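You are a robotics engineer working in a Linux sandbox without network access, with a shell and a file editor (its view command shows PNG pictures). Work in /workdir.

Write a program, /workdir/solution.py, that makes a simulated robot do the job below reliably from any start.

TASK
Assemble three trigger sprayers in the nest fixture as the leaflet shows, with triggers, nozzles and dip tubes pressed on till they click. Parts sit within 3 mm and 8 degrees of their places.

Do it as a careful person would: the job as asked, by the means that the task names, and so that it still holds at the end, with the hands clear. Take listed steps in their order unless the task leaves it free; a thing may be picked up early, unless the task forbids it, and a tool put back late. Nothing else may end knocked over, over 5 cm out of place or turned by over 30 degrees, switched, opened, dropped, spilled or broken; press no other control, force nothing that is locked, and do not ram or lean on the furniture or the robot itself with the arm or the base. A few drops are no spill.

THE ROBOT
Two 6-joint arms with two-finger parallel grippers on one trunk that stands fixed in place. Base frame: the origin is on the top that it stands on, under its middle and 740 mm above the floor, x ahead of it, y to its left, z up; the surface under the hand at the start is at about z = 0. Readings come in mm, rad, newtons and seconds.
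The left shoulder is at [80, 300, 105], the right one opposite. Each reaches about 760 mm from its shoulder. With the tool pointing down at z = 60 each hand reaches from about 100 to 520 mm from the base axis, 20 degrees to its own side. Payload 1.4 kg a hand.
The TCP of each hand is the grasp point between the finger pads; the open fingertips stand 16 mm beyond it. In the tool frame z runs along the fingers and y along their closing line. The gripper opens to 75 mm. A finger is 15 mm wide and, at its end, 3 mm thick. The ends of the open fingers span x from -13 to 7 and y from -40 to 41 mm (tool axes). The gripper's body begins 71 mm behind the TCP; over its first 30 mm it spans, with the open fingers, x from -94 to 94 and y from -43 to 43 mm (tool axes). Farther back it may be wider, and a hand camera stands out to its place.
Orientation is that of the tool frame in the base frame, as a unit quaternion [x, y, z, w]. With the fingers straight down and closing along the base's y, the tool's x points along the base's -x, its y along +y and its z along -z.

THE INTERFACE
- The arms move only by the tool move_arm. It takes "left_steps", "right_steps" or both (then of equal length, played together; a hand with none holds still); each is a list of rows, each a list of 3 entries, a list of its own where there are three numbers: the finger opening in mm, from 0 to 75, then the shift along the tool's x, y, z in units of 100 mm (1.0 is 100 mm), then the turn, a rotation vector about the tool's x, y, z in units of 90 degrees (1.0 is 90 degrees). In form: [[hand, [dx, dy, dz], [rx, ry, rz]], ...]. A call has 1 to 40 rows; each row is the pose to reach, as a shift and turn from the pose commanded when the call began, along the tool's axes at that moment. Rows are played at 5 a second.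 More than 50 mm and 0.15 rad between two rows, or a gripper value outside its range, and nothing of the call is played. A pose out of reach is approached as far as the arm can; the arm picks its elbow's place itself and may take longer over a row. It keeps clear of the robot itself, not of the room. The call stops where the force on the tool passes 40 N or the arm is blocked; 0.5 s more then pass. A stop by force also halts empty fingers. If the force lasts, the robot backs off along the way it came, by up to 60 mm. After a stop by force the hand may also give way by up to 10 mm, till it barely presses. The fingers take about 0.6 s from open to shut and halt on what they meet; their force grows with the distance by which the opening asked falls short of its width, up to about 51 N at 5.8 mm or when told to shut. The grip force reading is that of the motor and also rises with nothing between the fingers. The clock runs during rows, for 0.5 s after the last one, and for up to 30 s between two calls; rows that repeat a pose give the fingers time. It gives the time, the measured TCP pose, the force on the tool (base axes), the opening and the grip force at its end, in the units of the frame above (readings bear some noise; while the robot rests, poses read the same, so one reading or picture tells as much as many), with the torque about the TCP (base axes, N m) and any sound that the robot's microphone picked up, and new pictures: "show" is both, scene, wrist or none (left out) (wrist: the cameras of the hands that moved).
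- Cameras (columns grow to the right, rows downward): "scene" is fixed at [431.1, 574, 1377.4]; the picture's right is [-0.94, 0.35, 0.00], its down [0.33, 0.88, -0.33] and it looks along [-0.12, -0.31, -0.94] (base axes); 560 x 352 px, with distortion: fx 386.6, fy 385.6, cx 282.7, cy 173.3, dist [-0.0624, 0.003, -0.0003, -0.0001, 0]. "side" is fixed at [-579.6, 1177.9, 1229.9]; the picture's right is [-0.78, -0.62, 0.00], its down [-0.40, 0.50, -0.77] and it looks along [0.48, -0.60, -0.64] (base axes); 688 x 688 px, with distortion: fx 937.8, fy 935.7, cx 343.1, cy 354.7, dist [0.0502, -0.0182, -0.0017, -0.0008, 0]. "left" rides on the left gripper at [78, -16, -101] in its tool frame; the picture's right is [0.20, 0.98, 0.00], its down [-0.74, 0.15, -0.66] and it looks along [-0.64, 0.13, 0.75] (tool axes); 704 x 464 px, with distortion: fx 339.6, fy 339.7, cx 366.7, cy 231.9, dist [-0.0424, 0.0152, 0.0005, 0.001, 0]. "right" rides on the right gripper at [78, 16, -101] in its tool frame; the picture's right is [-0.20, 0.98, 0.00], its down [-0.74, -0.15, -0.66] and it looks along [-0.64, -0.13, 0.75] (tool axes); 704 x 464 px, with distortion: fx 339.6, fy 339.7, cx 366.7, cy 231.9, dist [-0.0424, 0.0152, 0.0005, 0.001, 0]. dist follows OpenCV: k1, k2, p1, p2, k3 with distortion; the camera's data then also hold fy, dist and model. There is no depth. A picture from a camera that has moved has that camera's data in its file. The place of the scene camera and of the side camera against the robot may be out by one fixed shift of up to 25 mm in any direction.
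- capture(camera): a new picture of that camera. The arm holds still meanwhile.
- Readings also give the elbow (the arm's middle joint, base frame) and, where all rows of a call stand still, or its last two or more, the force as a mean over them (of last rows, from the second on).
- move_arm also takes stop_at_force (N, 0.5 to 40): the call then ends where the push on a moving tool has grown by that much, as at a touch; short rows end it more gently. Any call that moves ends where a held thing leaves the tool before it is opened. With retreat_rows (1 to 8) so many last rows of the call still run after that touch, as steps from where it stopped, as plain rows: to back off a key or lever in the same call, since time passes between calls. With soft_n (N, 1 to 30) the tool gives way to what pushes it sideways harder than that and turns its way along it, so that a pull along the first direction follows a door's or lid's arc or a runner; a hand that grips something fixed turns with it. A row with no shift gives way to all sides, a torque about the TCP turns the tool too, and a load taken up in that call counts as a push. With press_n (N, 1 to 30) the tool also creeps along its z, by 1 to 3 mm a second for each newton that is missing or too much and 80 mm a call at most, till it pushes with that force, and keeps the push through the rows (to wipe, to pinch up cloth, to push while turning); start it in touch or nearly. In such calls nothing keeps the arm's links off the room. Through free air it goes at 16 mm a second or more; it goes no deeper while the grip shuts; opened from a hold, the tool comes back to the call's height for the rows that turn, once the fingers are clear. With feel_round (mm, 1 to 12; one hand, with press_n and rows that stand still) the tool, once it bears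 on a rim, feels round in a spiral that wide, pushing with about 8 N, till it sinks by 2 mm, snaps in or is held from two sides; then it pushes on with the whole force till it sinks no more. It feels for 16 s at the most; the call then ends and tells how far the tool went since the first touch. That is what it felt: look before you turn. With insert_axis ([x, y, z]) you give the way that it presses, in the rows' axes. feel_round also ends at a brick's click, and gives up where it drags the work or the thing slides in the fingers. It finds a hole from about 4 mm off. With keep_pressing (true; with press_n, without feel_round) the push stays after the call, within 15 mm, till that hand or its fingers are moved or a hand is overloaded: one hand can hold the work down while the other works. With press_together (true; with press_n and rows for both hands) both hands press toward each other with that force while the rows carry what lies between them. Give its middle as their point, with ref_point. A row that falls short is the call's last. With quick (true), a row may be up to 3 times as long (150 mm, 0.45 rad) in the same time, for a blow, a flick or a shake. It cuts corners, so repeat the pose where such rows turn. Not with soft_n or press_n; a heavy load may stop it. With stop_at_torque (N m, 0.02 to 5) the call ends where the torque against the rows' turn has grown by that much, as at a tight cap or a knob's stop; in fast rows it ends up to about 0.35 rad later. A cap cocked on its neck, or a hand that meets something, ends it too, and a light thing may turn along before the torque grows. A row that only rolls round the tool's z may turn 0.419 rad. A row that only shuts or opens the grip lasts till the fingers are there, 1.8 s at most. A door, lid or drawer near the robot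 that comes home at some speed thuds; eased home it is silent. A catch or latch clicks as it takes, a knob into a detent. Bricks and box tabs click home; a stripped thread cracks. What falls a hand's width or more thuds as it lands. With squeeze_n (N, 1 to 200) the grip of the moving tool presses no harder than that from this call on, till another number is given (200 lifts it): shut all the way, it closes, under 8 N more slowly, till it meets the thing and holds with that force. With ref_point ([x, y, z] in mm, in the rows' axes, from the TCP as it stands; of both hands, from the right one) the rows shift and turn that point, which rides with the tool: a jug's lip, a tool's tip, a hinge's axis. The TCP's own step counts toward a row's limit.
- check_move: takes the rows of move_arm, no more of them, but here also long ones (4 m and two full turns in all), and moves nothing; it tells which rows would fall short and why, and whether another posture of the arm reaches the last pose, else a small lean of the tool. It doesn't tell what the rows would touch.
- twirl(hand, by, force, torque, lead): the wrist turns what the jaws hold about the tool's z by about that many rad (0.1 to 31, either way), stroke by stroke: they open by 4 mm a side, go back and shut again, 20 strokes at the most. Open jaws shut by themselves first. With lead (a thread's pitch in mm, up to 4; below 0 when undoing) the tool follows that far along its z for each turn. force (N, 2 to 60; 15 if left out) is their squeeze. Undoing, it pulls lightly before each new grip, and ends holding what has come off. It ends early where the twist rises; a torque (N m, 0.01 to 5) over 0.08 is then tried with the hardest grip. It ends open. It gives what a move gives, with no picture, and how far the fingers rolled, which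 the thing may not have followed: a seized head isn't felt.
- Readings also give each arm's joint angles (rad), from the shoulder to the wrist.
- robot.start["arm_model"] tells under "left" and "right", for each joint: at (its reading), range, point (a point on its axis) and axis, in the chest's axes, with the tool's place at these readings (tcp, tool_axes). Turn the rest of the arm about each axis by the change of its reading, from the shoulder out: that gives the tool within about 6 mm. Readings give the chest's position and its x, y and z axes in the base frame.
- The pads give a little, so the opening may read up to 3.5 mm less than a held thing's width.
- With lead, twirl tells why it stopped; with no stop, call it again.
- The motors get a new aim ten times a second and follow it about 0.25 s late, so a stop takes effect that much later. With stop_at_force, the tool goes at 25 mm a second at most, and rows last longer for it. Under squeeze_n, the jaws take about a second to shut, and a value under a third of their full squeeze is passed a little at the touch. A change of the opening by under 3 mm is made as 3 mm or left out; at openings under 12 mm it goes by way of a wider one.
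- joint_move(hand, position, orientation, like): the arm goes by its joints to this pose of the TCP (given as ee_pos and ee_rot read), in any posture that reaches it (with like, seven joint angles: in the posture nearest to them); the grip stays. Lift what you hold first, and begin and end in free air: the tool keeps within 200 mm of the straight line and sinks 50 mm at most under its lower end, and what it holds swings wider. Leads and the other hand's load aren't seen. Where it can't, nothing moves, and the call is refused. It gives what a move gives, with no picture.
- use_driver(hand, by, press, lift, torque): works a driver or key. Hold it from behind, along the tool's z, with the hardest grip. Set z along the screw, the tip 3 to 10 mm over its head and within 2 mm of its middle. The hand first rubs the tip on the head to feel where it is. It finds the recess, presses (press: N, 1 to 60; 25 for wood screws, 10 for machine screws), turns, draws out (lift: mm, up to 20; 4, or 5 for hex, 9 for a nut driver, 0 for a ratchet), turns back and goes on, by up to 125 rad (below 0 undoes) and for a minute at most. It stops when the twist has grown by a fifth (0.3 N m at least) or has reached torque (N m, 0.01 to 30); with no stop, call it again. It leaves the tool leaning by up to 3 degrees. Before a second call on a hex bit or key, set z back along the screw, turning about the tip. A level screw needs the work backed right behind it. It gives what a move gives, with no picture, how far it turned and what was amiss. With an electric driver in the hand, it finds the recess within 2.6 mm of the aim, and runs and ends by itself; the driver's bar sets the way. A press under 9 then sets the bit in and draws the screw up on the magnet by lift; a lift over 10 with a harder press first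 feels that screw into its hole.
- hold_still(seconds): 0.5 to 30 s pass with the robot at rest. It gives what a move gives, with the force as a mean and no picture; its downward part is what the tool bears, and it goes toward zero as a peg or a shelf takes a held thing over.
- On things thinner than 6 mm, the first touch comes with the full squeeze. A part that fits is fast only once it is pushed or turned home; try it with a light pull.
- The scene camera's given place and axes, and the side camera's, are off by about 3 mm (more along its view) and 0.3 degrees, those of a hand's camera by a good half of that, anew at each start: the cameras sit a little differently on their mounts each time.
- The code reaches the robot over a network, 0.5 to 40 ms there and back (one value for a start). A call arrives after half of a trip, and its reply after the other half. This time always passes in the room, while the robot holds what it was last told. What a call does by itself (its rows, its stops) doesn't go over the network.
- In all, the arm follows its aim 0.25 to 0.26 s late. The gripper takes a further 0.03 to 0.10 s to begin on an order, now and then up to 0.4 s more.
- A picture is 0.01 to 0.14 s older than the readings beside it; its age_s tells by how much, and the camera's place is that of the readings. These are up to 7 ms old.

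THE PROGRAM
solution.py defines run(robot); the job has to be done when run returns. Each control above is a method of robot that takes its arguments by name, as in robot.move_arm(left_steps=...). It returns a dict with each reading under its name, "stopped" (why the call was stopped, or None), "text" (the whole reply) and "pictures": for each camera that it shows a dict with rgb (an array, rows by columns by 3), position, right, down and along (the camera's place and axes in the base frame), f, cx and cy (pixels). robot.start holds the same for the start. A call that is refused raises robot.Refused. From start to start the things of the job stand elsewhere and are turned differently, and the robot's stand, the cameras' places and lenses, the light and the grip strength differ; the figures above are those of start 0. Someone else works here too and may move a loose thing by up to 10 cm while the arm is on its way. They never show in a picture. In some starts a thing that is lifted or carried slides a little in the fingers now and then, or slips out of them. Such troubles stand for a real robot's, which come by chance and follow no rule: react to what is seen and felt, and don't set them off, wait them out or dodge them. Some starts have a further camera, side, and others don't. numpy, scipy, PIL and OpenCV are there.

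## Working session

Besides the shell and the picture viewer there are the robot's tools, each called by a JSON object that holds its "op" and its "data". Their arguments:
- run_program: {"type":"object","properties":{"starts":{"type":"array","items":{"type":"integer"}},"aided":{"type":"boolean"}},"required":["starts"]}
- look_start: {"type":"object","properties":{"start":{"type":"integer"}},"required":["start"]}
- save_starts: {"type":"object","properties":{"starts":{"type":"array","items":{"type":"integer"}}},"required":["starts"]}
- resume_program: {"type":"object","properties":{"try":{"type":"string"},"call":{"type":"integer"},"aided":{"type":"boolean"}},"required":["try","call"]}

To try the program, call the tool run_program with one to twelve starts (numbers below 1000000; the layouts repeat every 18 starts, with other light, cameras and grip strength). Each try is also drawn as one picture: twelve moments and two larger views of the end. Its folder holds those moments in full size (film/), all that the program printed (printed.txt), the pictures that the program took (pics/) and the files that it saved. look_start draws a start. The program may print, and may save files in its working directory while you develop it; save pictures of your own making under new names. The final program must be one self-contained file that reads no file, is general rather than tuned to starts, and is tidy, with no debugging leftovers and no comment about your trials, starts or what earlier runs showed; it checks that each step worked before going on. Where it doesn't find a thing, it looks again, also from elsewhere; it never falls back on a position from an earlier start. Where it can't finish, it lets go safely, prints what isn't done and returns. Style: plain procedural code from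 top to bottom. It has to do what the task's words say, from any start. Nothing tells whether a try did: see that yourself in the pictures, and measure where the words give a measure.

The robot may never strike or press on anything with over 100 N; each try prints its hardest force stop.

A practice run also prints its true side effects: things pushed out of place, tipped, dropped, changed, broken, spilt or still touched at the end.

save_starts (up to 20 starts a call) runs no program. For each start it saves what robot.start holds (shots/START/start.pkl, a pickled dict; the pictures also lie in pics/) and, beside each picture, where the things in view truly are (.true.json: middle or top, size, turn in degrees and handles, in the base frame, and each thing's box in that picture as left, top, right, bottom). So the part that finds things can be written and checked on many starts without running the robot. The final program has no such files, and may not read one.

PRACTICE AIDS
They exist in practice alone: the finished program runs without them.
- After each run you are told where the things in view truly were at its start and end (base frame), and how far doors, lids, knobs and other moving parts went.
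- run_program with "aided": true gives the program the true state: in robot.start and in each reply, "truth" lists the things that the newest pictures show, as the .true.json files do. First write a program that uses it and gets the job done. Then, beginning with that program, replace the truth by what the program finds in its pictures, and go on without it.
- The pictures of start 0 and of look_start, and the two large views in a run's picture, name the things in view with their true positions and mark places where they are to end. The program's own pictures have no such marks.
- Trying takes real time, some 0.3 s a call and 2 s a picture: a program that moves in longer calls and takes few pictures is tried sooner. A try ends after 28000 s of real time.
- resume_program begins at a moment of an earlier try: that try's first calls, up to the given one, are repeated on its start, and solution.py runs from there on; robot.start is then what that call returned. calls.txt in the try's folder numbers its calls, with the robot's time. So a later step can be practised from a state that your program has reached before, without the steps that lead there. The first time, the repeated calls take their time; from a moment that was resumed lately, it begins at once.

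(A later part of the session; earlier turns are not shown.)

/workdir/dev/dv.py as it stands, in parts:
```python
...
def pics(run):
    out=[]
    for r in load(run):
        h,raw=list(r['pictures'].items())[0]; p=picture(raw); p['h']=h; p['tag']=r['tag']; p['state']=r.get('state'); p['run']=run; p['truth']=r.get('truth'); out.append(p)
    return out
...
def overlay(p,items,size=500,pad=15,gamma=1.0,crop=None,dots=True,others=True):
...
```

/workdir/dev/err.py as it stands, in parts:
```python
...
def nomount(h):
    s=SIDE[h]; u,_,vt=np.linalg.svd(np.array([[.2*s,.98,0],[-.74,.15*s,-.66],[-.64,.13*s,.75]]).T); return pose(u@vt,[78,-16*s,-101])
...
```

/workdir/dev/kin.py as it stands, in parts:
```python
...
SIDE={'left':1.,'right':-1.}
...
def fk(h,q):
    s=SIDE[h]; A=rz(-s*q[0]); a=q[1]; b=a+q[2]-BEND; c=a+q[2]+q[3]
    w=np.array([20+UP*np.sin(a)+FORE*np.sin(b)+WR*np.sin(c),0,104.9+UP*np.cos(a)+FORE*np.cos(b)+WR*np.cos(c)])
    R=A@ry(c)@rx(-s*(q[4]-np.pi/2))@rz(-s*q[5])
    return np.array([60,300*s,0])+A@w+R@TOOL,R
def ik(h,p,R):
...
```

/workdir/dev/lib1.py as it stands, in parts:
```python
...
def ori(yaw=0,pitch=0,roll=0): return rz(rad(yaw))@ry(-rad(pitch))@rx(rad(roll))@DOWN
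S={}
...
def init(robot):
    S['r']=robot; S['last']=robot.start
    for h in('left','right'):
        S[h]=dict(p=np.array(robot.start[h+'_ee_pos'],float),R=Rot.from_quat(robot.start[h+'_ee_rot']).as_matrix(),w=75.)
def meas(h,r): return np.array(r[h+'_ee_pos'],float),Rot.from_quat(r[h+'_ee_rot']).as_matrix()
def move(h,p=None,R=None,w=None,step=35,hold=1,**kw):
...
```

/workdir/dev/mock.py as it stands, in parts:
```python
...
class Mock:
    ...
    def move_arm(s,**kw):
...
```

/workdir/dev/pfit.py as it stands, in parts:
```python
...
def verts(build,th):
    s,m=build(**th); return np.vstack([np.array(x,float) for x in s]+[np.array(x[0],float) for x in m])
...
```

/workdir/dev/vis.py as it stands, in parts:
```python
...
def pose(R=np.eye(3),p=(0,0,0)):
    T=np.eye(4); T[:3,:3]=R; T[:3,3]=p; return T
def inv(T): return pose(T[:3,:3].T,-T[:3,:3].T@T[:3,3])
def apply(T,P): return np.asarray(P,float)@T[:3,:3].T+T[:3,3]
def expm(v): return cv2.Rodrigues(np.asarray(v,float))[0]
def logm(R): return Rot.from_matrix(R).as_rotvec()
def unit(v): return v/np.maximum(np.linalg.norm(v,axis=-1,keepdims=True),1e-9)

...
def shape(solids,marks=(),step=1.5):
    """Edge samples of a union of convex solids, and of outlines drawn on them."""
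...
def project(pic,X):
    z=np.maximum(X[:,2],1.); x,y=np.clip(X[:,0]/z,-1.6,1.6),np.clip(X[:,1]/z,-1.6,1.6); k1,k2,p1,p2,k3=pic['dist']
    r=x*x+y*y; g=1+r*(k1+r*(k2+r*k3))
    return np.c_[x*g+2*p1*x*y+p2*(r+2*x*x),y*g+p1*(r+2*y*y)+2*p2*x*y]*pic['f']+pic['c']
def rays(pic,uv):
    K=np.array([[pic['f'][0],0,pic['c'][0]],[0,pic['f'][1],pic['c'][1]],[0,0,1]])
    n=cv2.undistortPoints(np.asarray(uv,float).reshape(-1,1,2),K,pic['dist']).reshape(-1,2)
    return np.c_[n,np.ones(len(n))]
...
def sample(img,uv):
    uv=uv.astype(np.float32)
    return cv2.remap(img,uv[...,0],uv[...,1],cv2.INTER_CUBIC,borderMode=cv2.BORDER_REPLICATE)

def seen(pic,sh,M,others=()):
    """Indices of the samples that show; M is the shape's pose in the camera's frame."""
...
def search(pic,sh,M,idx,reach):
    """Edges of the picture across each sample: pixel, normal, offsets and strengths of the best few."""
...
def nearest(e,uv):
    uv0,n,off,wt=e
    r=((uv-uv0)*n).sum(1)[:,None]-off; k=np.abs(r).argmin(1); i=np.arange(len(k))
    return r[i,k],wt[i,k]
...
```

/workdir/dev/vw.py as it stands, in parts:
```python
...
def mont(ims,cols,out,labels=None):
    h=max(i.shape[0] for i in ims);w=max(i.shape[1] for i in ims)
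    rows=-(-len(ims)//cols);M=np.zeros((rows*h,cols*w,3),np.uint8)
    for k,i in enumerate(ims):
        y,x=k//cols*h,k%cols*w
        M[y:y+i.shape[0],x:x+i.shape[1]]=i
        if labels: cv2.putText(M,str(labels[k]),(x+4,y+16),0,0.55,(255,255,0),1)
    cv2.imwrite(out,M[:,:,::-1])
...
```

View /workdir/view/a.png

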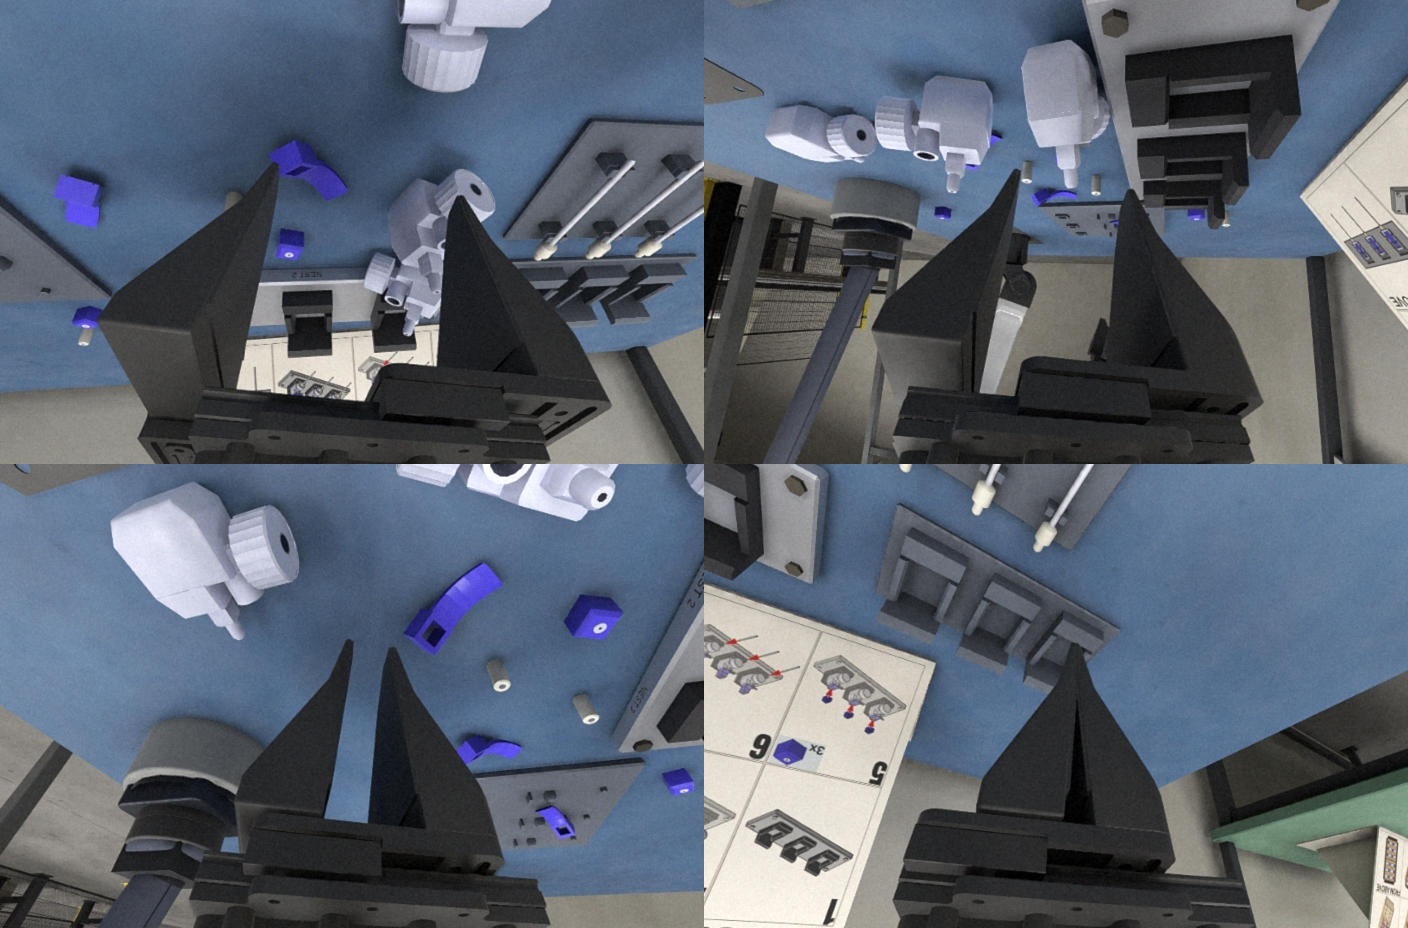

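```bash
cd /workdir && rm -f view/*.png; cat > dev/t.py <<'E'
from dv import *
P=pics('007_start18')[-4:]
for p in P: print(p['h'],p['tag'],p['state']['left_width'],p['state']['right_width'],p['state']['left_ee_pos'],p['state']['right_ee_pos'])
mont([np.ascontiguousarray(((p['rgb']/255.)**0.55*255).astype(np.uint8)[::-1,::-1]) for p in P],2,'view/a.png')
E
python3 dev/t.py
```

```text
right grip 20.6 75.0 [301.4, 130.3, 149.0] [325.1, 45.3, 198.5]
right grip 20.6 75.0 [301.4, 130.2, 149.1] [323.7, -73.2, 306.5]
right grip 20.6 75.0 [298.2, 131.3, 148.8] [258.9, -90.5, 311.4]
right grip 20.6 75.0 [298.2, 131.3, 148.8] [280.4, 9.1, 205.5]
```

View /workdir/view/a.png

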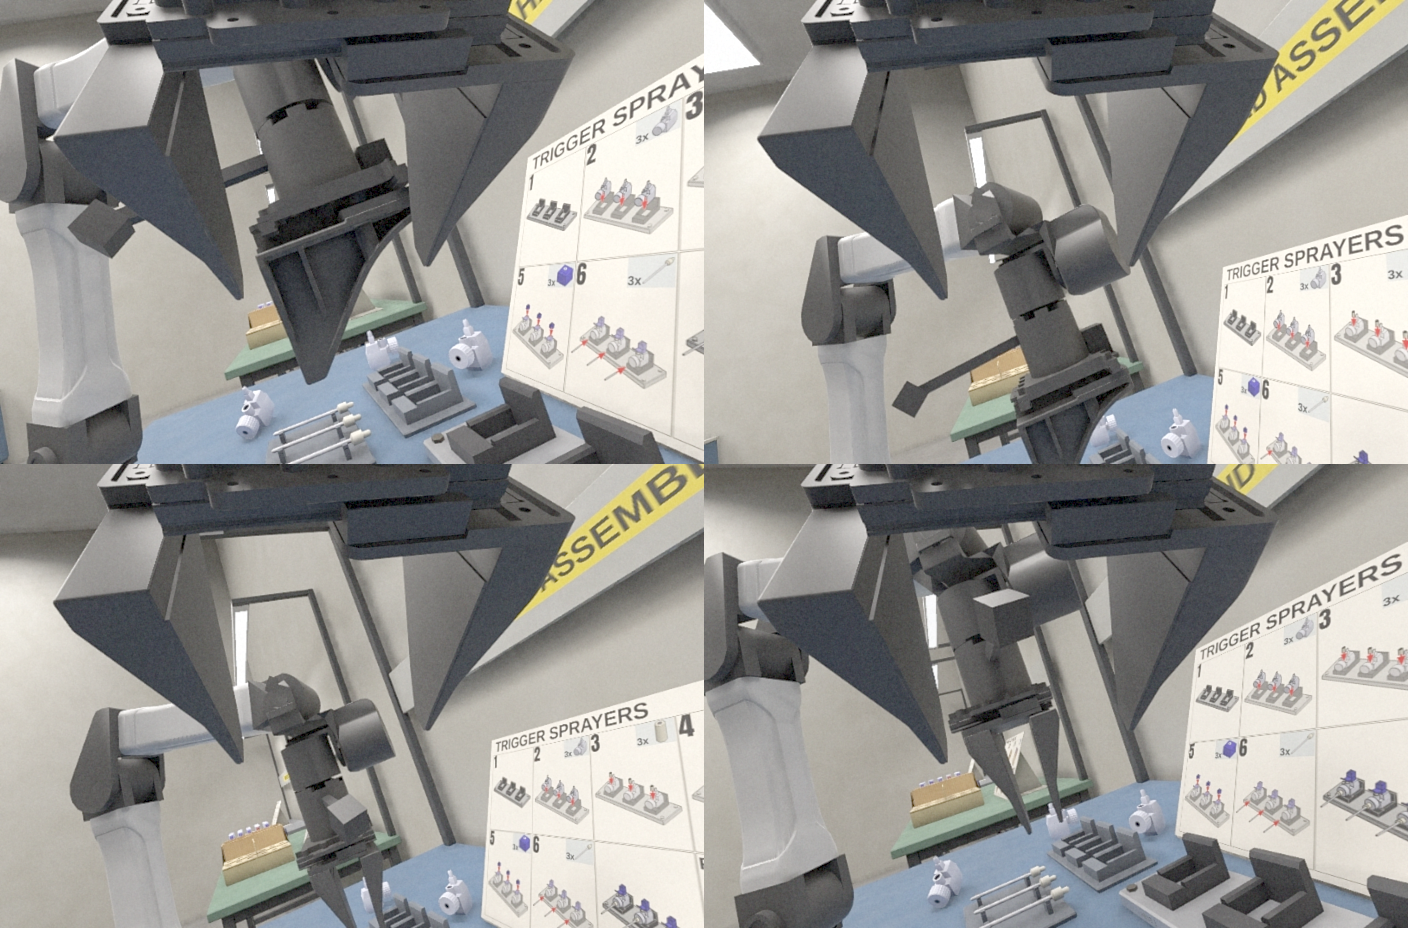

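```bash
cd /workdir && rm -f view/*.png; cat > dev/t.py <<'E'
from dv import *
from err import nomount
P=pics('007_start18')
def grid(im,x0,y0,x1,y1,s):
    c=cv2.resize(im[y0:y1,x0:x1],None,fx=s,fy=s,interpolation=cv2.INTER_CUBIC); c=(np.clip(c/140.,0,1)**0.7*255).astype(np.uint8)
    for x in range(x0//20*20+20,x1,20):
        X=int((x-x0+.5)*s); cv2.line(c,(X,0),(X,8),(255,255,0)); cv2.putText(c,str(x),(X+2,18),0,.4,(255,255,0))
        for y in range(y0//20*20+20,y1,20): cv2.circle(c,(X,int((y-y0+.5)*s)),1,(255,255,0),-1)
    for y in range(y0//20*20+20,y1,20):
        Y=int((y-y0+.5)*s); cv2.line(c,(0,Y),(8,Y),(255,255,0)); cv2.putText(c,str(y),(10,Y+4),0,.4,(255,255,0))
    return c
m=np.mean([p['rgb'] for p in P if p['h']=='left' and p['state']['left_width']>74],0).astype(np.uint8)
a=grid(m,80,140,630,464,2.5)
p=P[-4]; st=p['state']; L=pose(Rot.from_quat(st['left_ee_rot']).as_matrix(),st['left_ee_pos'])
xs=np.arange(120,-120,-1/4); zs=np.arange(-150,40,1/4); X,Z=np.meshgrid(xs,zs)
uv=project(p,apply(inv(p['T'])@L,np.c_[X.ravel(),np.full(X.size,-13.),Z.ravel()])).reshape(*X.shape,2)
im=(np.clip(sample(p['rgb'],uv)/160.,0,1)**0.6*255).astype(np.uint8).copy()
for x in range(-100,120,20):
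    cv2.putText(im,'|%d'%x,((120-x)*4-1,10),0,.4,(255,255,0))
    for z in range(-140,40,20): cv2.circle(im,((120-x)*4,(z+150)*4),1,(255,255,0),-1)
for z in range(-140,40,20): cv2.putText(im,'-%d'%z,(0,(z+150)*4+4),0,.4,(255,255,0))
mont([a,im],1,'view/a.png')
E
python3 dev/t.py
```

```text
(no output)
```

View /workdir/view/a.png

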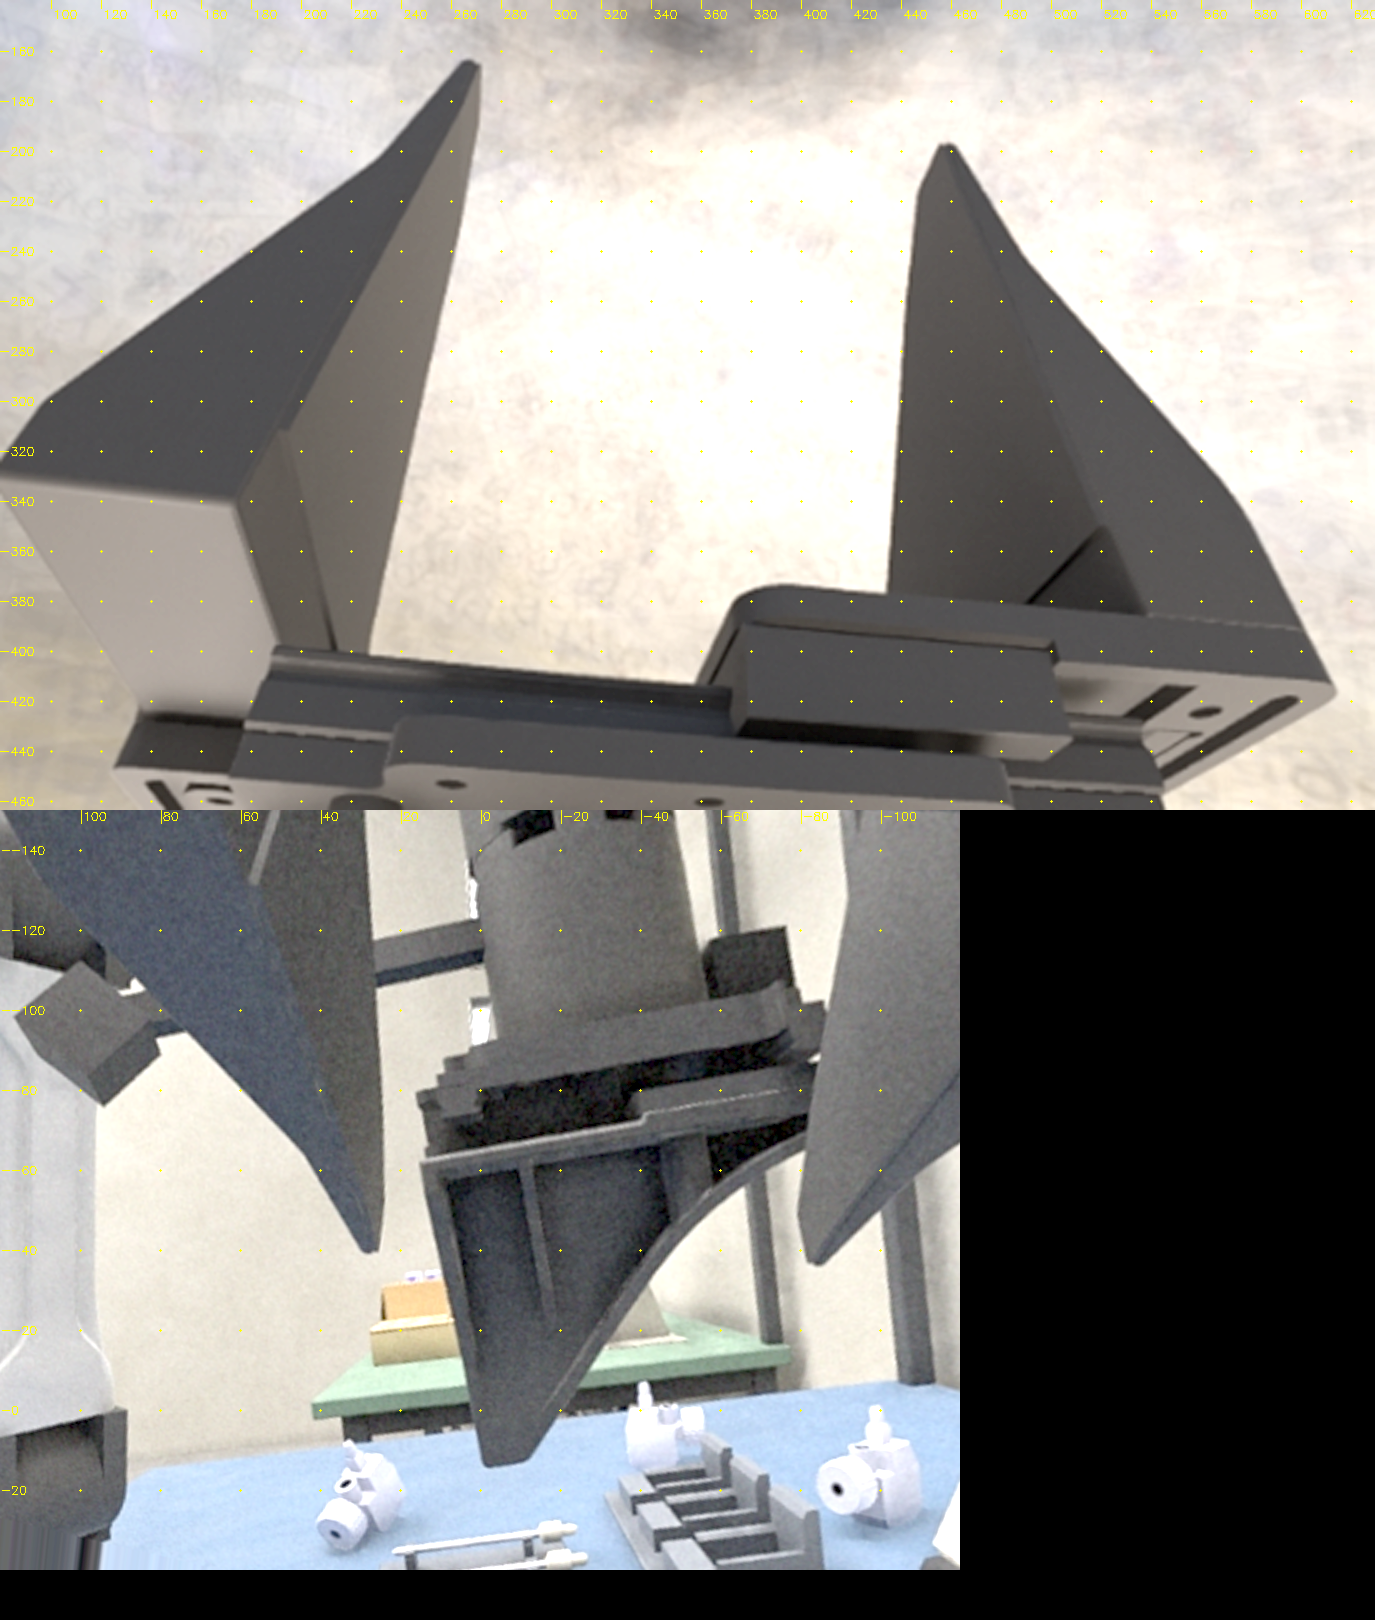

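```bash
cd /workdir && rm -f view/*.png; cat > dev/mfing.py <<'E'
from pfit import *
from err import nomount
P=pics('007_start18')
p=P[0]; M=nomount('left')
def bp(uv,ax,v):
    d=rays(p,uv)@M[:3,:3].T; e=M[:3,3]; return e+d*((v-e[ax])/d[:,ax:ax+1])
print(bp([(271.5,165.5),(271,188),(258,260),(227,398),(193,311),(174,339),(212,398),(191,398)],1,-37.5))
print(bp([(455,198),(447,218),(441,280),(435,377),(520,350),(490,381),(538,385)],1,37.5))
print(bp([(265,163),(231,203),(97,300),(77,329),(174,339)],0,6))
print(bp([(462,198),(489,241),(570,334),(580,350),(600,392),(614,415),(390,373),(372,381)],0,6))
print(bp([(190,398),(360,413),(135,425),(125,445)],2,-62))
for r in('007_start18','009_start8','009_start9','009_start16'):
  for h in SIDE:
    Ms=[inv(pose(Rot.from_quat(p['state'][h+'_ee_rot']).as_matrix(),p['state'][h+'_ee_pos']))@p['read'] for p in pics(r) if p['h']==h]
    R=Rot.from_matrix([M[:3,:3] for M in Ms]).mean().as_matrix()
    print(r,h,np.median([M[:3,3] for M in Ms],0),np.degrees(logm(R@nomount(h)[:3,:3].T)))
E
python3 dev/mfing.py
```

```text
[[  9.68 -37.5    7.63]
 [ -0.38 -37.5    7.74]
 [-18.37 -37.5  -13.49]
 [-37.23 -37.5  -56.01]
 [ 19.98 -37.5  -63.32]
 [ 22.6  -37.5  -70.79]
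 [-17.43 -37.5  -64.1 ]
 [  0.82 -37.5  -71.56]]
[[  3.37  37.5   16.97]
 [ -6.9   37.5   15.93]
 [-24.73  37.5   -4.83]
 [-47.07  37.5  -37.15]
 [  9.09  37.5  -56.7 ]
 [ -8.28  37.5  -56.67]
 [ 10.87  37.5  -66.46]]
[[  6.   -41.35  14.47]
 [  6.   -46.11 -12.79]
 [  6.   -63.8  -54.49]
 [  6.   -63.58 -62.01]
 [  6.   -43.94 -61.74]]
[[  6.    38.88  13.75]
 [  6.    43.55 -11.49]
 [  6.    58.28 -47.78]
 [  6.    58.94 -52.75]
 [  6.    58.56 -64.37]
 [  6.    59.25 -69.82]
 [  6.     4.04 -64.3 ]
 [  6.    -0.17 -66.55]]
[[-24.29 -44.75 -62.  ]
 [-24.13   2.77 -62.  ]
 [-49.88 -65.3  -62.  ]
 [-71.69 -73.94 -62.  ]]
007_start18 left [  78.17  -15.94 -101.65] [ 0.02 -0.01 -0.26]
007_start18 right [  77.68   16.25 -101.88] [0.03 0.09 0.11]
009_start8 left [  77.05  -15.68 -101.34] [ 0.03  0.06 -0.19]
009_start8 right [  77.62   16.36 -101.74] [-0.01  0.05  0.19]
009_start9 left [  78.13  -16.32 -101.46] [ 0.02  0.04 -0.2 ]
009_start9 right [  77.21   15.84 -101.45] [0.02 0.02 0.23]
009_start16 left [  77.52  -15.54 -101.39] [ 0.01  0.04 -0.28]
009_start16 right [  77.66   15.84 -101.89] [-0.03  0.06  0.13]
```

```bash
cd /workdir && rm -f view/*.png; cat > dev/mfing.py <<'E'
from pfit import *
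from err import nomount
from scipy.optimize import least_squares
def finger(s,xf,xf1,xf2,xb,xb1,xb2,zt,z1,t0,t1,t2,g0,g1,g2):
    L=[[(x,s*y,z) for x in xs for y in (g,t)] for xs,g,t,z in(((xf,xb),g0,t0,zt),((xf1,xb1),g1,t1,z1),((xf2,xb2),g2,t2,-42))]
    return [L[0]+L[1],L[1]+L[2]],[]
th=dict(xf=5,xf1=6,xf2=6.5,xb=-5.5,xb1=-25,xb2=-46,zt=15.5,z1=-12,t0=2.5,t1=6.5,t2=19,g0=0,g1=0,g2=0)
G={}
for r in('009_start8','009_start9','009_start16','007_start18'):
    for p in pics(r)[:40 if r[2]=='9' else 8]: G.setdefault((r,p['h']),[]).append(p)
keys=[k for k in th if k not in('zt','xf2')]
x=np.zeros(len(keys)+6*len(G))
def TH(x): return {**th,**{k:th[k]+v for k,v in zip(keys,x)}}
def MO(x,i,h):
    d=x[len(keys)+6*i:][:6]; M=nomount(h); return pose(expm(d[3:])@expm([0,0,-0.0035*SIDE[h]])@M[:3,:3],M[:3,3]+[-.4,0,-.5]+d[:3])
for reach in(8,5,3,2,2):
    D=[]; SH={s:shape(*finger(s,**TH(x)),step=1.5) for s in(-1,1)}
    for i,((r,h),Q) in enumerate(G.items()):
        for p in Q:
            w=p['state'][h+'_width']
            if w<10: continue
            for s in(-1,1):
                sh=SH[s]; M=inv(MO(x,i,h))@pose(p=[0,s*w/2,0]); idx=seen(p,sh,M,[(SH[-s],M@pose(p=[0,-s*w,0]))])
                v=unit(inv(M)[:3,3]-sh['P'][idx]); sil=(v*sh['N1'][idx]).sum(1)*(v*sh['N2'][idx]).sum(1)<0
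                idx=idx[(sh['P'][idx,2]>-41)&sil]; D.append((i,h,p,s,w,idx,search(p,sh,M,idx,reach)))
    def res(x,split=False):
        out=[]; V={s:verts(lambda **k:finger(s,**k),TH(x)) for s in SH}; Ms=[inv(MO(x,i,h)) for i,(r,h) in enumerate(G)]
        for i,h,p,s,w,idx,e in D:
            sh=SH[s]; P=(V[s][sh['a'][idx]]*(1-sh['f'][idx])+V[s][sh['b'][idx]]*sh['f'][idx])+[0,s*w/2,0]
            r,wt=nearest(e,project(p,apply(Ms[i],P))); out.append(np.clip(r,-20,20)*wt)
        if split: return out
        return np.r_[np.concatenate(out),x[:len(keys)]/3,(x[len(keys):].reshape(-1,6)/([5]*3+[.006]*3)).ravel()]
    x=least_squares(res,x,loss='cauchy',f_scale=reach/4,max_nfev=8,x_scale='jac').x
print({k:round(float(v),2) for k,v in TH(x).items()},np.median(np.abs(res(x))))
for i,g in enumerate(G): d=x[len(keys)+6*i:][:6]; print(g,d[:3],np.degrees(d[3:]))
ims=[]
for i,h,p,s,w,idx,e in (D[0],D[6],D[-22],D[-40]):
    T=p['T']@inv(MO(x,i,h)); ims.append(overlay(p,[(SH[s],T@pose(p=[0,s*w/2,0])) for s in SH],700,gamma=.6))
mont(ims,2,'view/a.png')
E
time python3 dev/mfing.py
```

```text
{'xf': 6.11, 'xf1': 6.12, 'xf2': 6.5, 'xb': -5.95, 'xb1': -29.1, 'xb2': -56.97, 'zt': 15.5, 'z1': -11.1, 't0': 2.85, 't1': 7.65, 't2': 20.33, 'g0': -0.09, 'g1': 0.75, 'g2': 2.83} 0.1093317347000445
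('009_start8', 'left') [ 1.76 -0.97 -1.31] [-0.01 -0.16  0.02]
('009_start8', 'right') [2.45 0.1  0.23] [ 0.02 -0.27 -0.08]
('009_start9', 'left') [ 2.65 -1.62 -3.21] [-0.14 -0.36  0.06]
('009_start9', 'right') [ 2.87  0.01 -1.62] [-0.06 -0.18 -0.16]
('009_start16', 'left') [0.13 0.21 5.36] [-0.18 -0.02  0.01]
('009_start16', 'right') [0.65 1.74 1.35] [-0.16 -0.3  -0.15]
('007_start18', 'left') [0.94 1.1  1.76] [ 0.03 -0.08  0.11]
real	0m20.179s
user	0m24.381s
sys	0m0.761s
```

View /workdir/view/a.png

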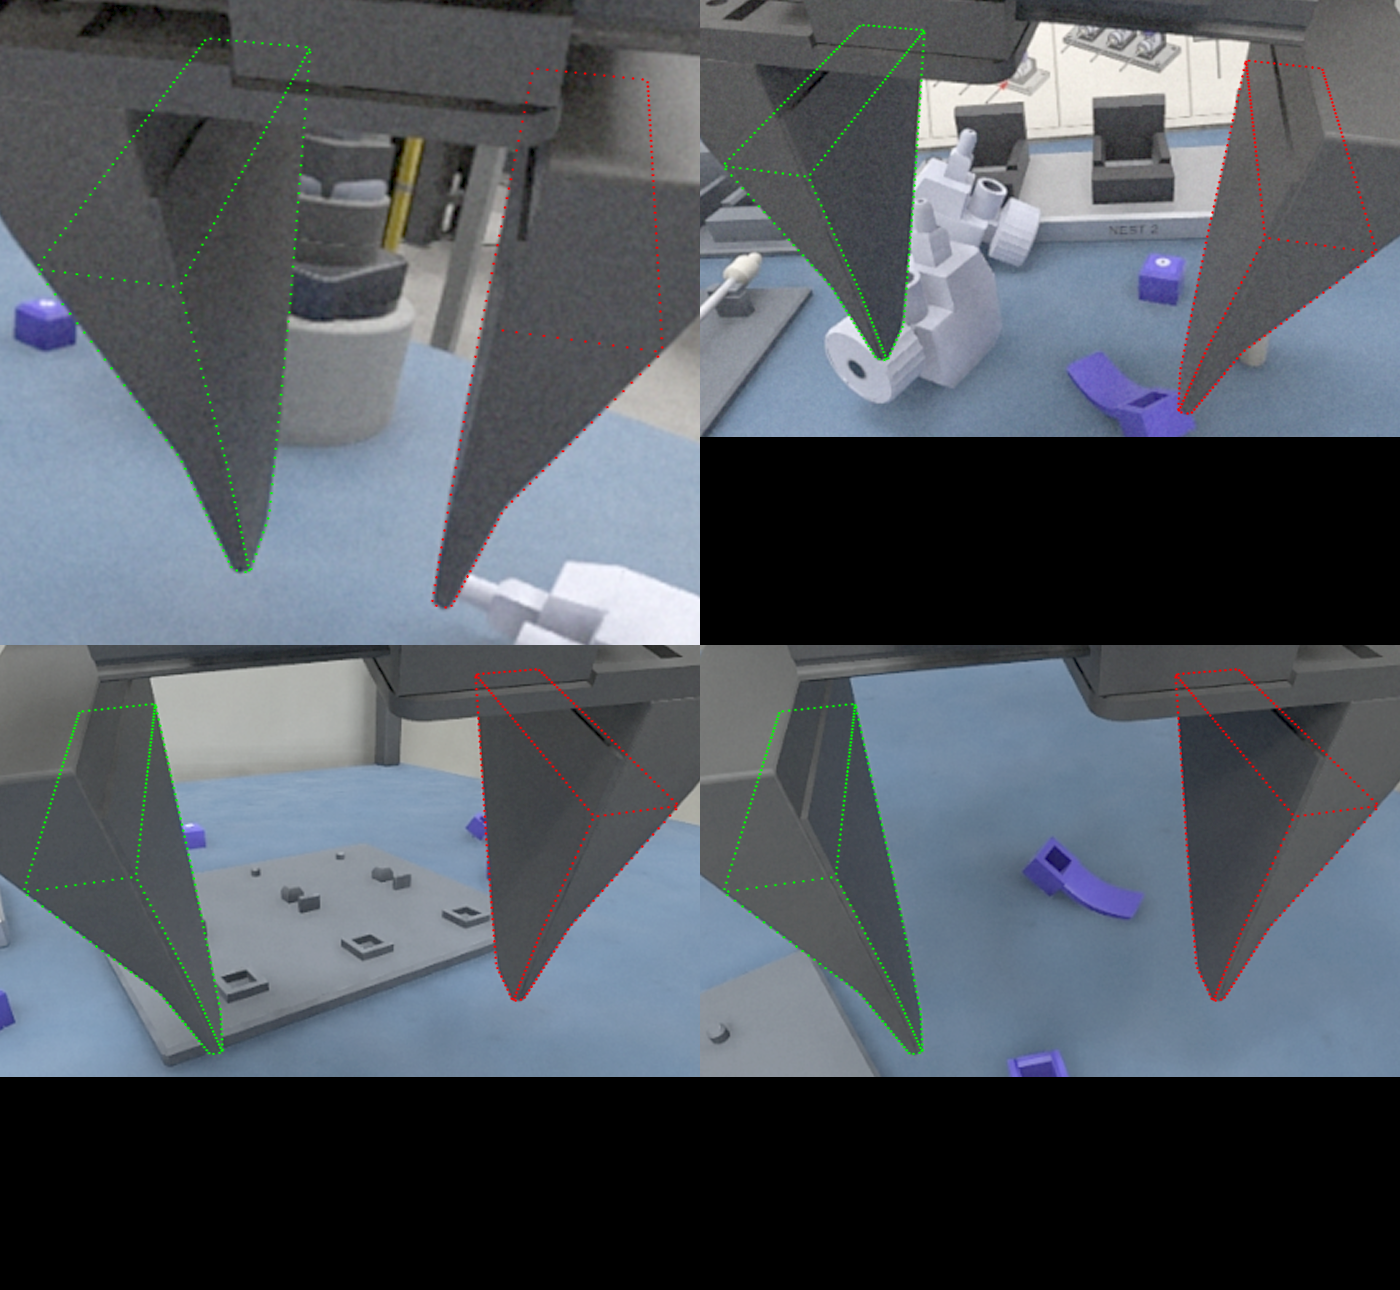

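```bash
cd /workdir
cat > dev/exp.py <<'E'
def run(robot):
    init(robot); h='left'; D=[]
    def rec(r,tag):
        D.append(dict(tag=tag,cmd=(S[h]['p'].copy(),S[h]['R'].copy()),r={k:v for k,v in r.items() if k not in('pictures','truth')}))
    def goq(q,tag,**k):
        r=move(h,*fk(h,q),**k); rec(r,tag); return ik(h,*meas(h,r)),r
    move(h,[280,190,100],ori(-20,15),w=0); r=move(h,[280,190,60],hold=3)
    q0=ik(h,S[h]['p'],S[h]['R'])
    amp=np.array([.012,.015,.015,.03,.03,.03])
    for u in np.r_[np.arange(0,1,.1),np.arange(1,-1,-.1),np.arange(-1,1.01,.1)]: goq(q0+amp*u,'ramp',hold=1)
    rng=np.random.default_rng(0)
    for i in range(30): goq(q0+amp*rng.uniform(-1,1,6),'rand',hold=1)
    for z in range(50,-22,-4):
        r=move(h,[280,190,z]); rec(r,'down')
        if r['stopped'] or r['left_wrist_force'][2]>28: break
    for x in range(284,330,6):
        r=move(h,[x,190,z]); rec(r,'side')
        if r['stopped']: break
    r=move(h,[280,190,50]); rec(r,'up')
    r=move(h,[280,190,-20],stop_at_force=8,step=5); rec(r,'stop'); print(r['text'])
    r=robot.move_arm(left_steps=[[0,[0,0,0],[0,0,0]]]*3); rec(r,'zero')
    r=robot.move_arm(left_steps=[[0,[0,0,-.3],[0,0,0]]]*3); rec(r,'back30')
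    r=robot.move_arm(left_steps=[[0,[0,0,0],[0,0,0]]]*25,press_n=20); rec(r,'press'); print(r['text'])
    r=robot.move_arm(left_steps=[[0,[0,0,0],[0,0,0]]]*3); rec(r,'zero')
    r=robot.move_arm(left_steps=[[0,[0,0,-.3],[0,0,0]]]*3); rec(r,'back30')
    pickle.dump(D,open('log.pkl','wb'))
E
cat dev/kin.py dev/lib1.py dev/exp.py > solution.py
```

```text
(no output)
```

{"op": "run_program", "data": {"starts": [0,18], "aided": true}}

```text
start 0: the program ran to its end; ended at 112 s after 111 calls; force stops 0; side effects: none; picture: runs/010_start0/film.png
truly, at the start (base frame, mm): sprayer body middle [438.0, 565.0, 35.0], turned 78.0 degrees; pump piston middle [153.0, 13.0, 10.0], turned 55.0 degrees; sprayer body middle [196.0, 475.0, 32.0], turned -29.0 degrees; pump piston middle [197.0, -158.0, 10.0], turned 154.0 degrees; sprayer body middle [521.0, 382.0, 35.0], turned -60.0 degrees; pump piston middle [208.0, -277.0, 10.0], turned 22.0 degrees; blue trigger middle [309.0, -120.0, 15.0], turned -128.0 degrees; blue nozzle middle [313.0, -41.0, 8.0], turned -167.0 degrees; dip tube middle [285.0, 384.0, 20.0], turned -90.0 degrees; blue trigger middle [167.0, -233.0, 7.0], turned 168.0 degrees; blue nozzle middle [271.0, 90.0, 8.0], turned 3.0 degrees; dip tube middle [285.0, 336.0, 20.0], turned -90.0 degrees; blue trigger middle [144.0, -36.0, 7.0], turned -158.0 degrees; blue nozzle middle [335.0, 102.0, 8.0], turned 151.0 degrees; dip tube middle [285.0, 288.0, 20.0], turned -90.0 degrees; leaflet middle [611.0, 116.0, 133.0], turned -94.0 degrees
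truly, at the end (base frame, mm): sprayer body middle [438.0, 565.0, 35.0], turned 78.0 degrees; pump piston middle [153.0, 13.0, 10.0], turned 55.0 degrees; sprayer body middle [196.0, 475.0, 32.0], turned -29.0 degrees; pump piston middle [197.0, -158.0, 10.0], turned 154.0 degrees; sprayer body middle [521.0, 382.0, 35.0], turned -60.0 degrees; pump piston middle [208.0, -277.0, 10.0], turned 22.0 degrees; blue trigger middle [309.0, -120.0, 15.0], turned -128.0 degrees; blue nozzle middle [313.0, -41.0, 8.0], turned -167.0 degrees; dip tube middle [285.0, 384.0, 20.0], turned -90.0 degrees; blue trigger middle [167.0, -233.0, 7.0], turned 168.0 degrees; dip tube middle [285.0, 336.0, 20.0], turned -90.0 degrees; blue trigger middle [144.0, -36.0, 7.0], turned -158.0 degrees; blue nozzle middle [335.0, 102.0, 8.0], turned 151.0 degrees; dip tube middle [285.0, 288.0, 20.0], turned -90.0 degrees; leaflet middle [611.0, 116.0, 133.0], turned -94.0 degrees
ce: 38.0
left_joint angles: [0.48, -0.035, 0.0, 2.293, 0.675, 1.618, 0.122]
left_elbow: [69.9, 295.0, 369.0]
right_ee_pos: [399.6, -297.4, 130.7]
right_ee_rot: [-0.004, 1.0, 0.003, 0.003]
right_wrist_force: [-0.4, 0.2, 0.0]
right_ft_torque: [0.0, 0.05, -0.01]
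right_width: 75.0
right_finger_force: 0.1
right_joint angles: [0.003, 0.435, 0.0, 1.269, 1.431, 1.564, -0.005]
right_elbow: [191.1, -299.1, 344.1]
left joints allow a turn about the tool's z of: [2.269, -2.094]
chest position: [0.1, -0.0, 104.9]
chest axes: [[1.0, 0.0, 0.0], [0.0, 1.0, 0.0], [0.0, 0.0, 1.0]]
stopped in row 10 (left hand): the force on the tool changed by as much as was asked; the commanded pose now lies on the row's line, as far along as the tool got
t: 101.7
left_ee_pos: [278.6, 189.4, 15.6]
left_ee_rot: [0.174, 0.979, -0.007, 0.106]
left_wrist_force: [-0.8, 0.9, 4.4]
left_ft_torque: [-0.02, 0.0, 0.0]
left_width: 0.0
left_finger_force: 38.0
left_joint angles: [0.48, -0.035, 0.0, 2.293, 0.675, 1.618, 0.122]
left_elbow: [69.9, 295.0, 369.0]
right_ee_pos: [399.6, -297.4, 130.7]
right_ee_rot: [-0.004, 1.0, 0.003, 0.003]
right_wrist_force: [-0.4, 0.2, 0.0]
right_ft_torque: [0.0, 0.05, -0.01]
right_width: 75.0
right_finger_force: 0.1
right_joint angles: [0.003, 0.435, 0.0, 1.269, 1.431, 1.564, -0.005]
right_elbow: [191.1, -299.1, 344.1]
left joints allow a turn about the tool's z of: [2.269, -2.094]
chest position: [0.1, -0.0, 104.9]
chest axes: [[1.0, 0.0, 0.0], [0.0, 1.0, 0.0], [0.0, 0.0, 1.0]]
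stopped in row 10 (left hand): the force on the tool changed by as much as was asked; the commanded pose now lies on the row's line, as far along as the tool got
t: 109.5
left_ee_pos: [275.4, 190.3, 14.8]
left_ee_rot: [0.175, 0.98, -0.005, 0.097]
left_wrist_force: [-3.9, 0.5, 18.7]
left_mean force: [-3.01, 0.11, 16.32]
left_ft_torque: [0.0, -0.01, -0.03]
left_width: 0.0
left_finger_force: 38.4
left_joint angles: [0.482, -0.03, 0.0, 2.292, 0.689, 1.618, 0.122]
left_elbow: [71.0, 294.0, 369.1]
right_ee_pos: [399.6, -297.4, 130.7]
right_ee_rot: [-0.004, 1.0, 0.003, 0.003]
right_wrist_force: [0.3, -0.2, 0.8]
right_mean force: [0.03, -0.02, -0.02]
right_ft_torque: [-0.01, 0.01, 0.01]
right_width: 75.0
right_finger_force: 0.0
right_joint angles: [0.003, 0.435, 0.0, 1.269, 1.431, 1.564, -0.005]
right_elbow: [191.1, -299.1, 344.1]
left joints allow a turn about the tool's z of: [2.269, -2.094]
chest position: [0.1, -0.0, 104.9]
chest axes: [[1.0, 0.0, 0.0002], [0.0, 1.0, 0.0001], [-0.0002, -0.0001, 1.0]]

start 18: the program ran to its end; ended at 112 s after 111 calls; force stops 0; side effects: none; picture: runs/010_start18/film.png
truly, at the start (base frame, mm): sprayer body middle [438.0, 565.0, 35.0], turned 78.0 degrees; pump piston middle [153.0, 13.0, 10.0], turned 55.0 degrees; sprayer body middle [196.0, 475.0, 32.0], turned -29.0 degrees; pump piston middle [197.0, -158.0, 10.0], turned 154.0 degrees; sprayer body middle [521.0, 382.0, 35.0], turned -60.0 degrees; pump piston middle [208.0, -277.0, 10.0], turned 22.0 degrees; blue trigger middle [309.0, -120.0, 15.0], turned -128.0 degrees; blue nozzle middle [313.0, -41.0, 8.0], turned -167.0 degrees; dip tube middle [285.0, 384.0, 20.0], turned -90.0 degrees; blue trigger middle [167.0, -233.0, 7.0],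 turned 168.0 degrees; blue nozzle middle [271.0, 90.0, 8.0], turned 3.0 degrees; dip tube middle [285.0, 336.0, 20.0], turned -90.0 degrees; blue trigger middle [144.0, -36.0, 7.0], turned -158.0 degrees; blue nozzle middle [335.0, 102.0, 8.0], turned 151.0 degrees; dip tube middle [285.0, 288.0, 20.0], turned -90.0 degrees; leaflet middle [611.0, 116.0, 133.0], turned -94.0 degrees
truly, at the end (base frame, mm): sprayer body middle [438.0, 565.0, 35.0], turned 78.0 degrees; pump piston middle [153.0, 13.0, 10.0], turned 55.0 degrees; sprayer body middle [196.0, 475.0, 32.0], turned -29.0 degrees; pump piston middle [197.0, -158.0, 10.0], turned 154.0 degrees; sprayer body middle [521.0, 382.0, 35.0], turned -60.0 degrees; pump piston middle [208.0, -277.0, 10.0], turned 22.0 degrees; blue trigger middle [309.0, -120.0, 15.0], turned -128.0 degrees; blue nozzle middle [313.0, -41.0, 8.0], turned -167.0 degrees; dip tube middle [285.0, 384.0, 20.0], turned -90.0 degrees; blue trigger middle [167.0, -233.0, 7.0], turned 168.0 degrees; blue nozzle middle [271.0, 90.0, 8.0], turned 3.0 degrees; dip tube middle [285.0, 336.0, 20.0], turned -90.0 degrees; blue trigger middle [144.0, -36.0, 7.0], turned -158.0 degrees; blue nozzle middle [335.0, 102.0, 8.0], turned 151.0 degrees; dip tube middle [285.0, 288.0, 20.0], turned -90.0 degrees; leaflet middle [611.0, 116.0, 133.0], turned -94.0 degrees
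e: 38.6
left_joint angles: [0.482, -0.033, 0.0, 2.292, 0.675, 1.62, 0.131]
left_elbow: [69.8, 294.8, 368.9]
right_ee_pos: [399.5, -297.6, 130.4]
right_ee_rot: [-0.004, 1.0, 0.004, 0.003]
right_wrist_force: [0.4, 0.4, -0.3]
right_ft_torque: [0.02, -0.02, 0.0]
right_width: 75.0
right_finger_force: 0.1
right_joint angles: [0.003, 0.435, 0.0, 1.271, 1.429, 1.564, -0.005]
right_elbow: [190.9, -299.0, 345.0]
left joints allow a turn about the tool's z of: [2.269, -1.92]
chest position: [-0.0, 0.1, 104.9]
chest axes: [[1.0, 0.0, 0.0], [0.0, 1.0, 0.0], [0.0, 0.0, 1.0]]
stopped in row 10 (left hand): the force on the tool changed by as much as was asked; the commanded pose now lies on the row's line, as far along as the tool got
t: 102.4
left_ee_pos: [278.6, 188.1, 15.5]
left_ee_rot: [0.172, 0.979, -0.008, 0.106]
left_wrist_force: [-2.4, 0.1, 2.2]
left_ft_torque: [-0.03, -0.02, -0.01]
left_width: 0.0
left_finger_force: 38.6
left_joint angles: [0.482, -0.033, 0.0, 2.292, 0.675, 1.62, 0.131]
left_elbow: [69.8, 294.8, 368.9]
right_ee_pos: [399.5, -297.6, 130.4]
right_ee_rot: [-0.004, 1.0, 0.004, 0.003]
right_wrist_force: [0.4, 0.4, -0.3]
right_ft_torque: [0.02, -0.02, 0.0]
right_width: 75.0
right_finger_force: 0.1
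right_joint angles: [0.003, 0.435, 0.0, 1.271, 1.429, 1.564, -0.005]
right_elbow: [190.9, -299.0, 345.0]
left joints allow a turn about the tool's z of: [2.269, -1.92]
chest position: [-0.0, 0.1, 104.9]
chest axes: [[1.0, 0.0, 0.0], [0.0, 1.0, 0.0], [0.0, 0.0, 1.0]]
stopped in row 10 (left hand): the force on the tool changed by as much as was asked; the commanded pose now lies on the row's line, as far along as the tool got
t: 110.2
left_ee_pos: [274.6, 189.4, 14.7]
left_ee_rot: [0.172, 0.98, -0.006, 0.097]
left_wrist_force: [-3.6, 0.6, 22.3]
left_mean force: [-2.72, 0.78, 16.25]
left_ft_torque: [0.01, 0.01, -0.04]
left_width: 0.0
left_finger_force: 38.4
left_joint angles: [0.485, -0.03, 0.0, 2.292, 0.691, 1.62, 0.133]
left_elbow: [71.1, 294.0, 369.1]
right_ee_pos: [399.5, -297.6, 130.4]
right_ee_rot: [-0.004, 1.0, 0.004, 0.003]
right_wrist_force: [-0.2, 0.2, -0.2]
right_mean force: [0.04, 0.07, -0.07]
right_ft_torque: [-0.02, 0.01, -0.01]
right_width: 75.0
right_finger_force: 0.1
right_joint angles: [0.003, 0.435, 0.0, 1.271, 1.429, 1.564, -0.005]
right_elbow: [190.9, -299.0, 345.0]
left joints allow a turn about the tool's z of: [2.269, -1.92]
chest position: [-0.0, 0.1, 104.9]
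chest axes: [[1.0, 0.0, 0.0002], [0.0, 1.0, 0.0001], [-0.0002, -0.0001, 1.0]]
```

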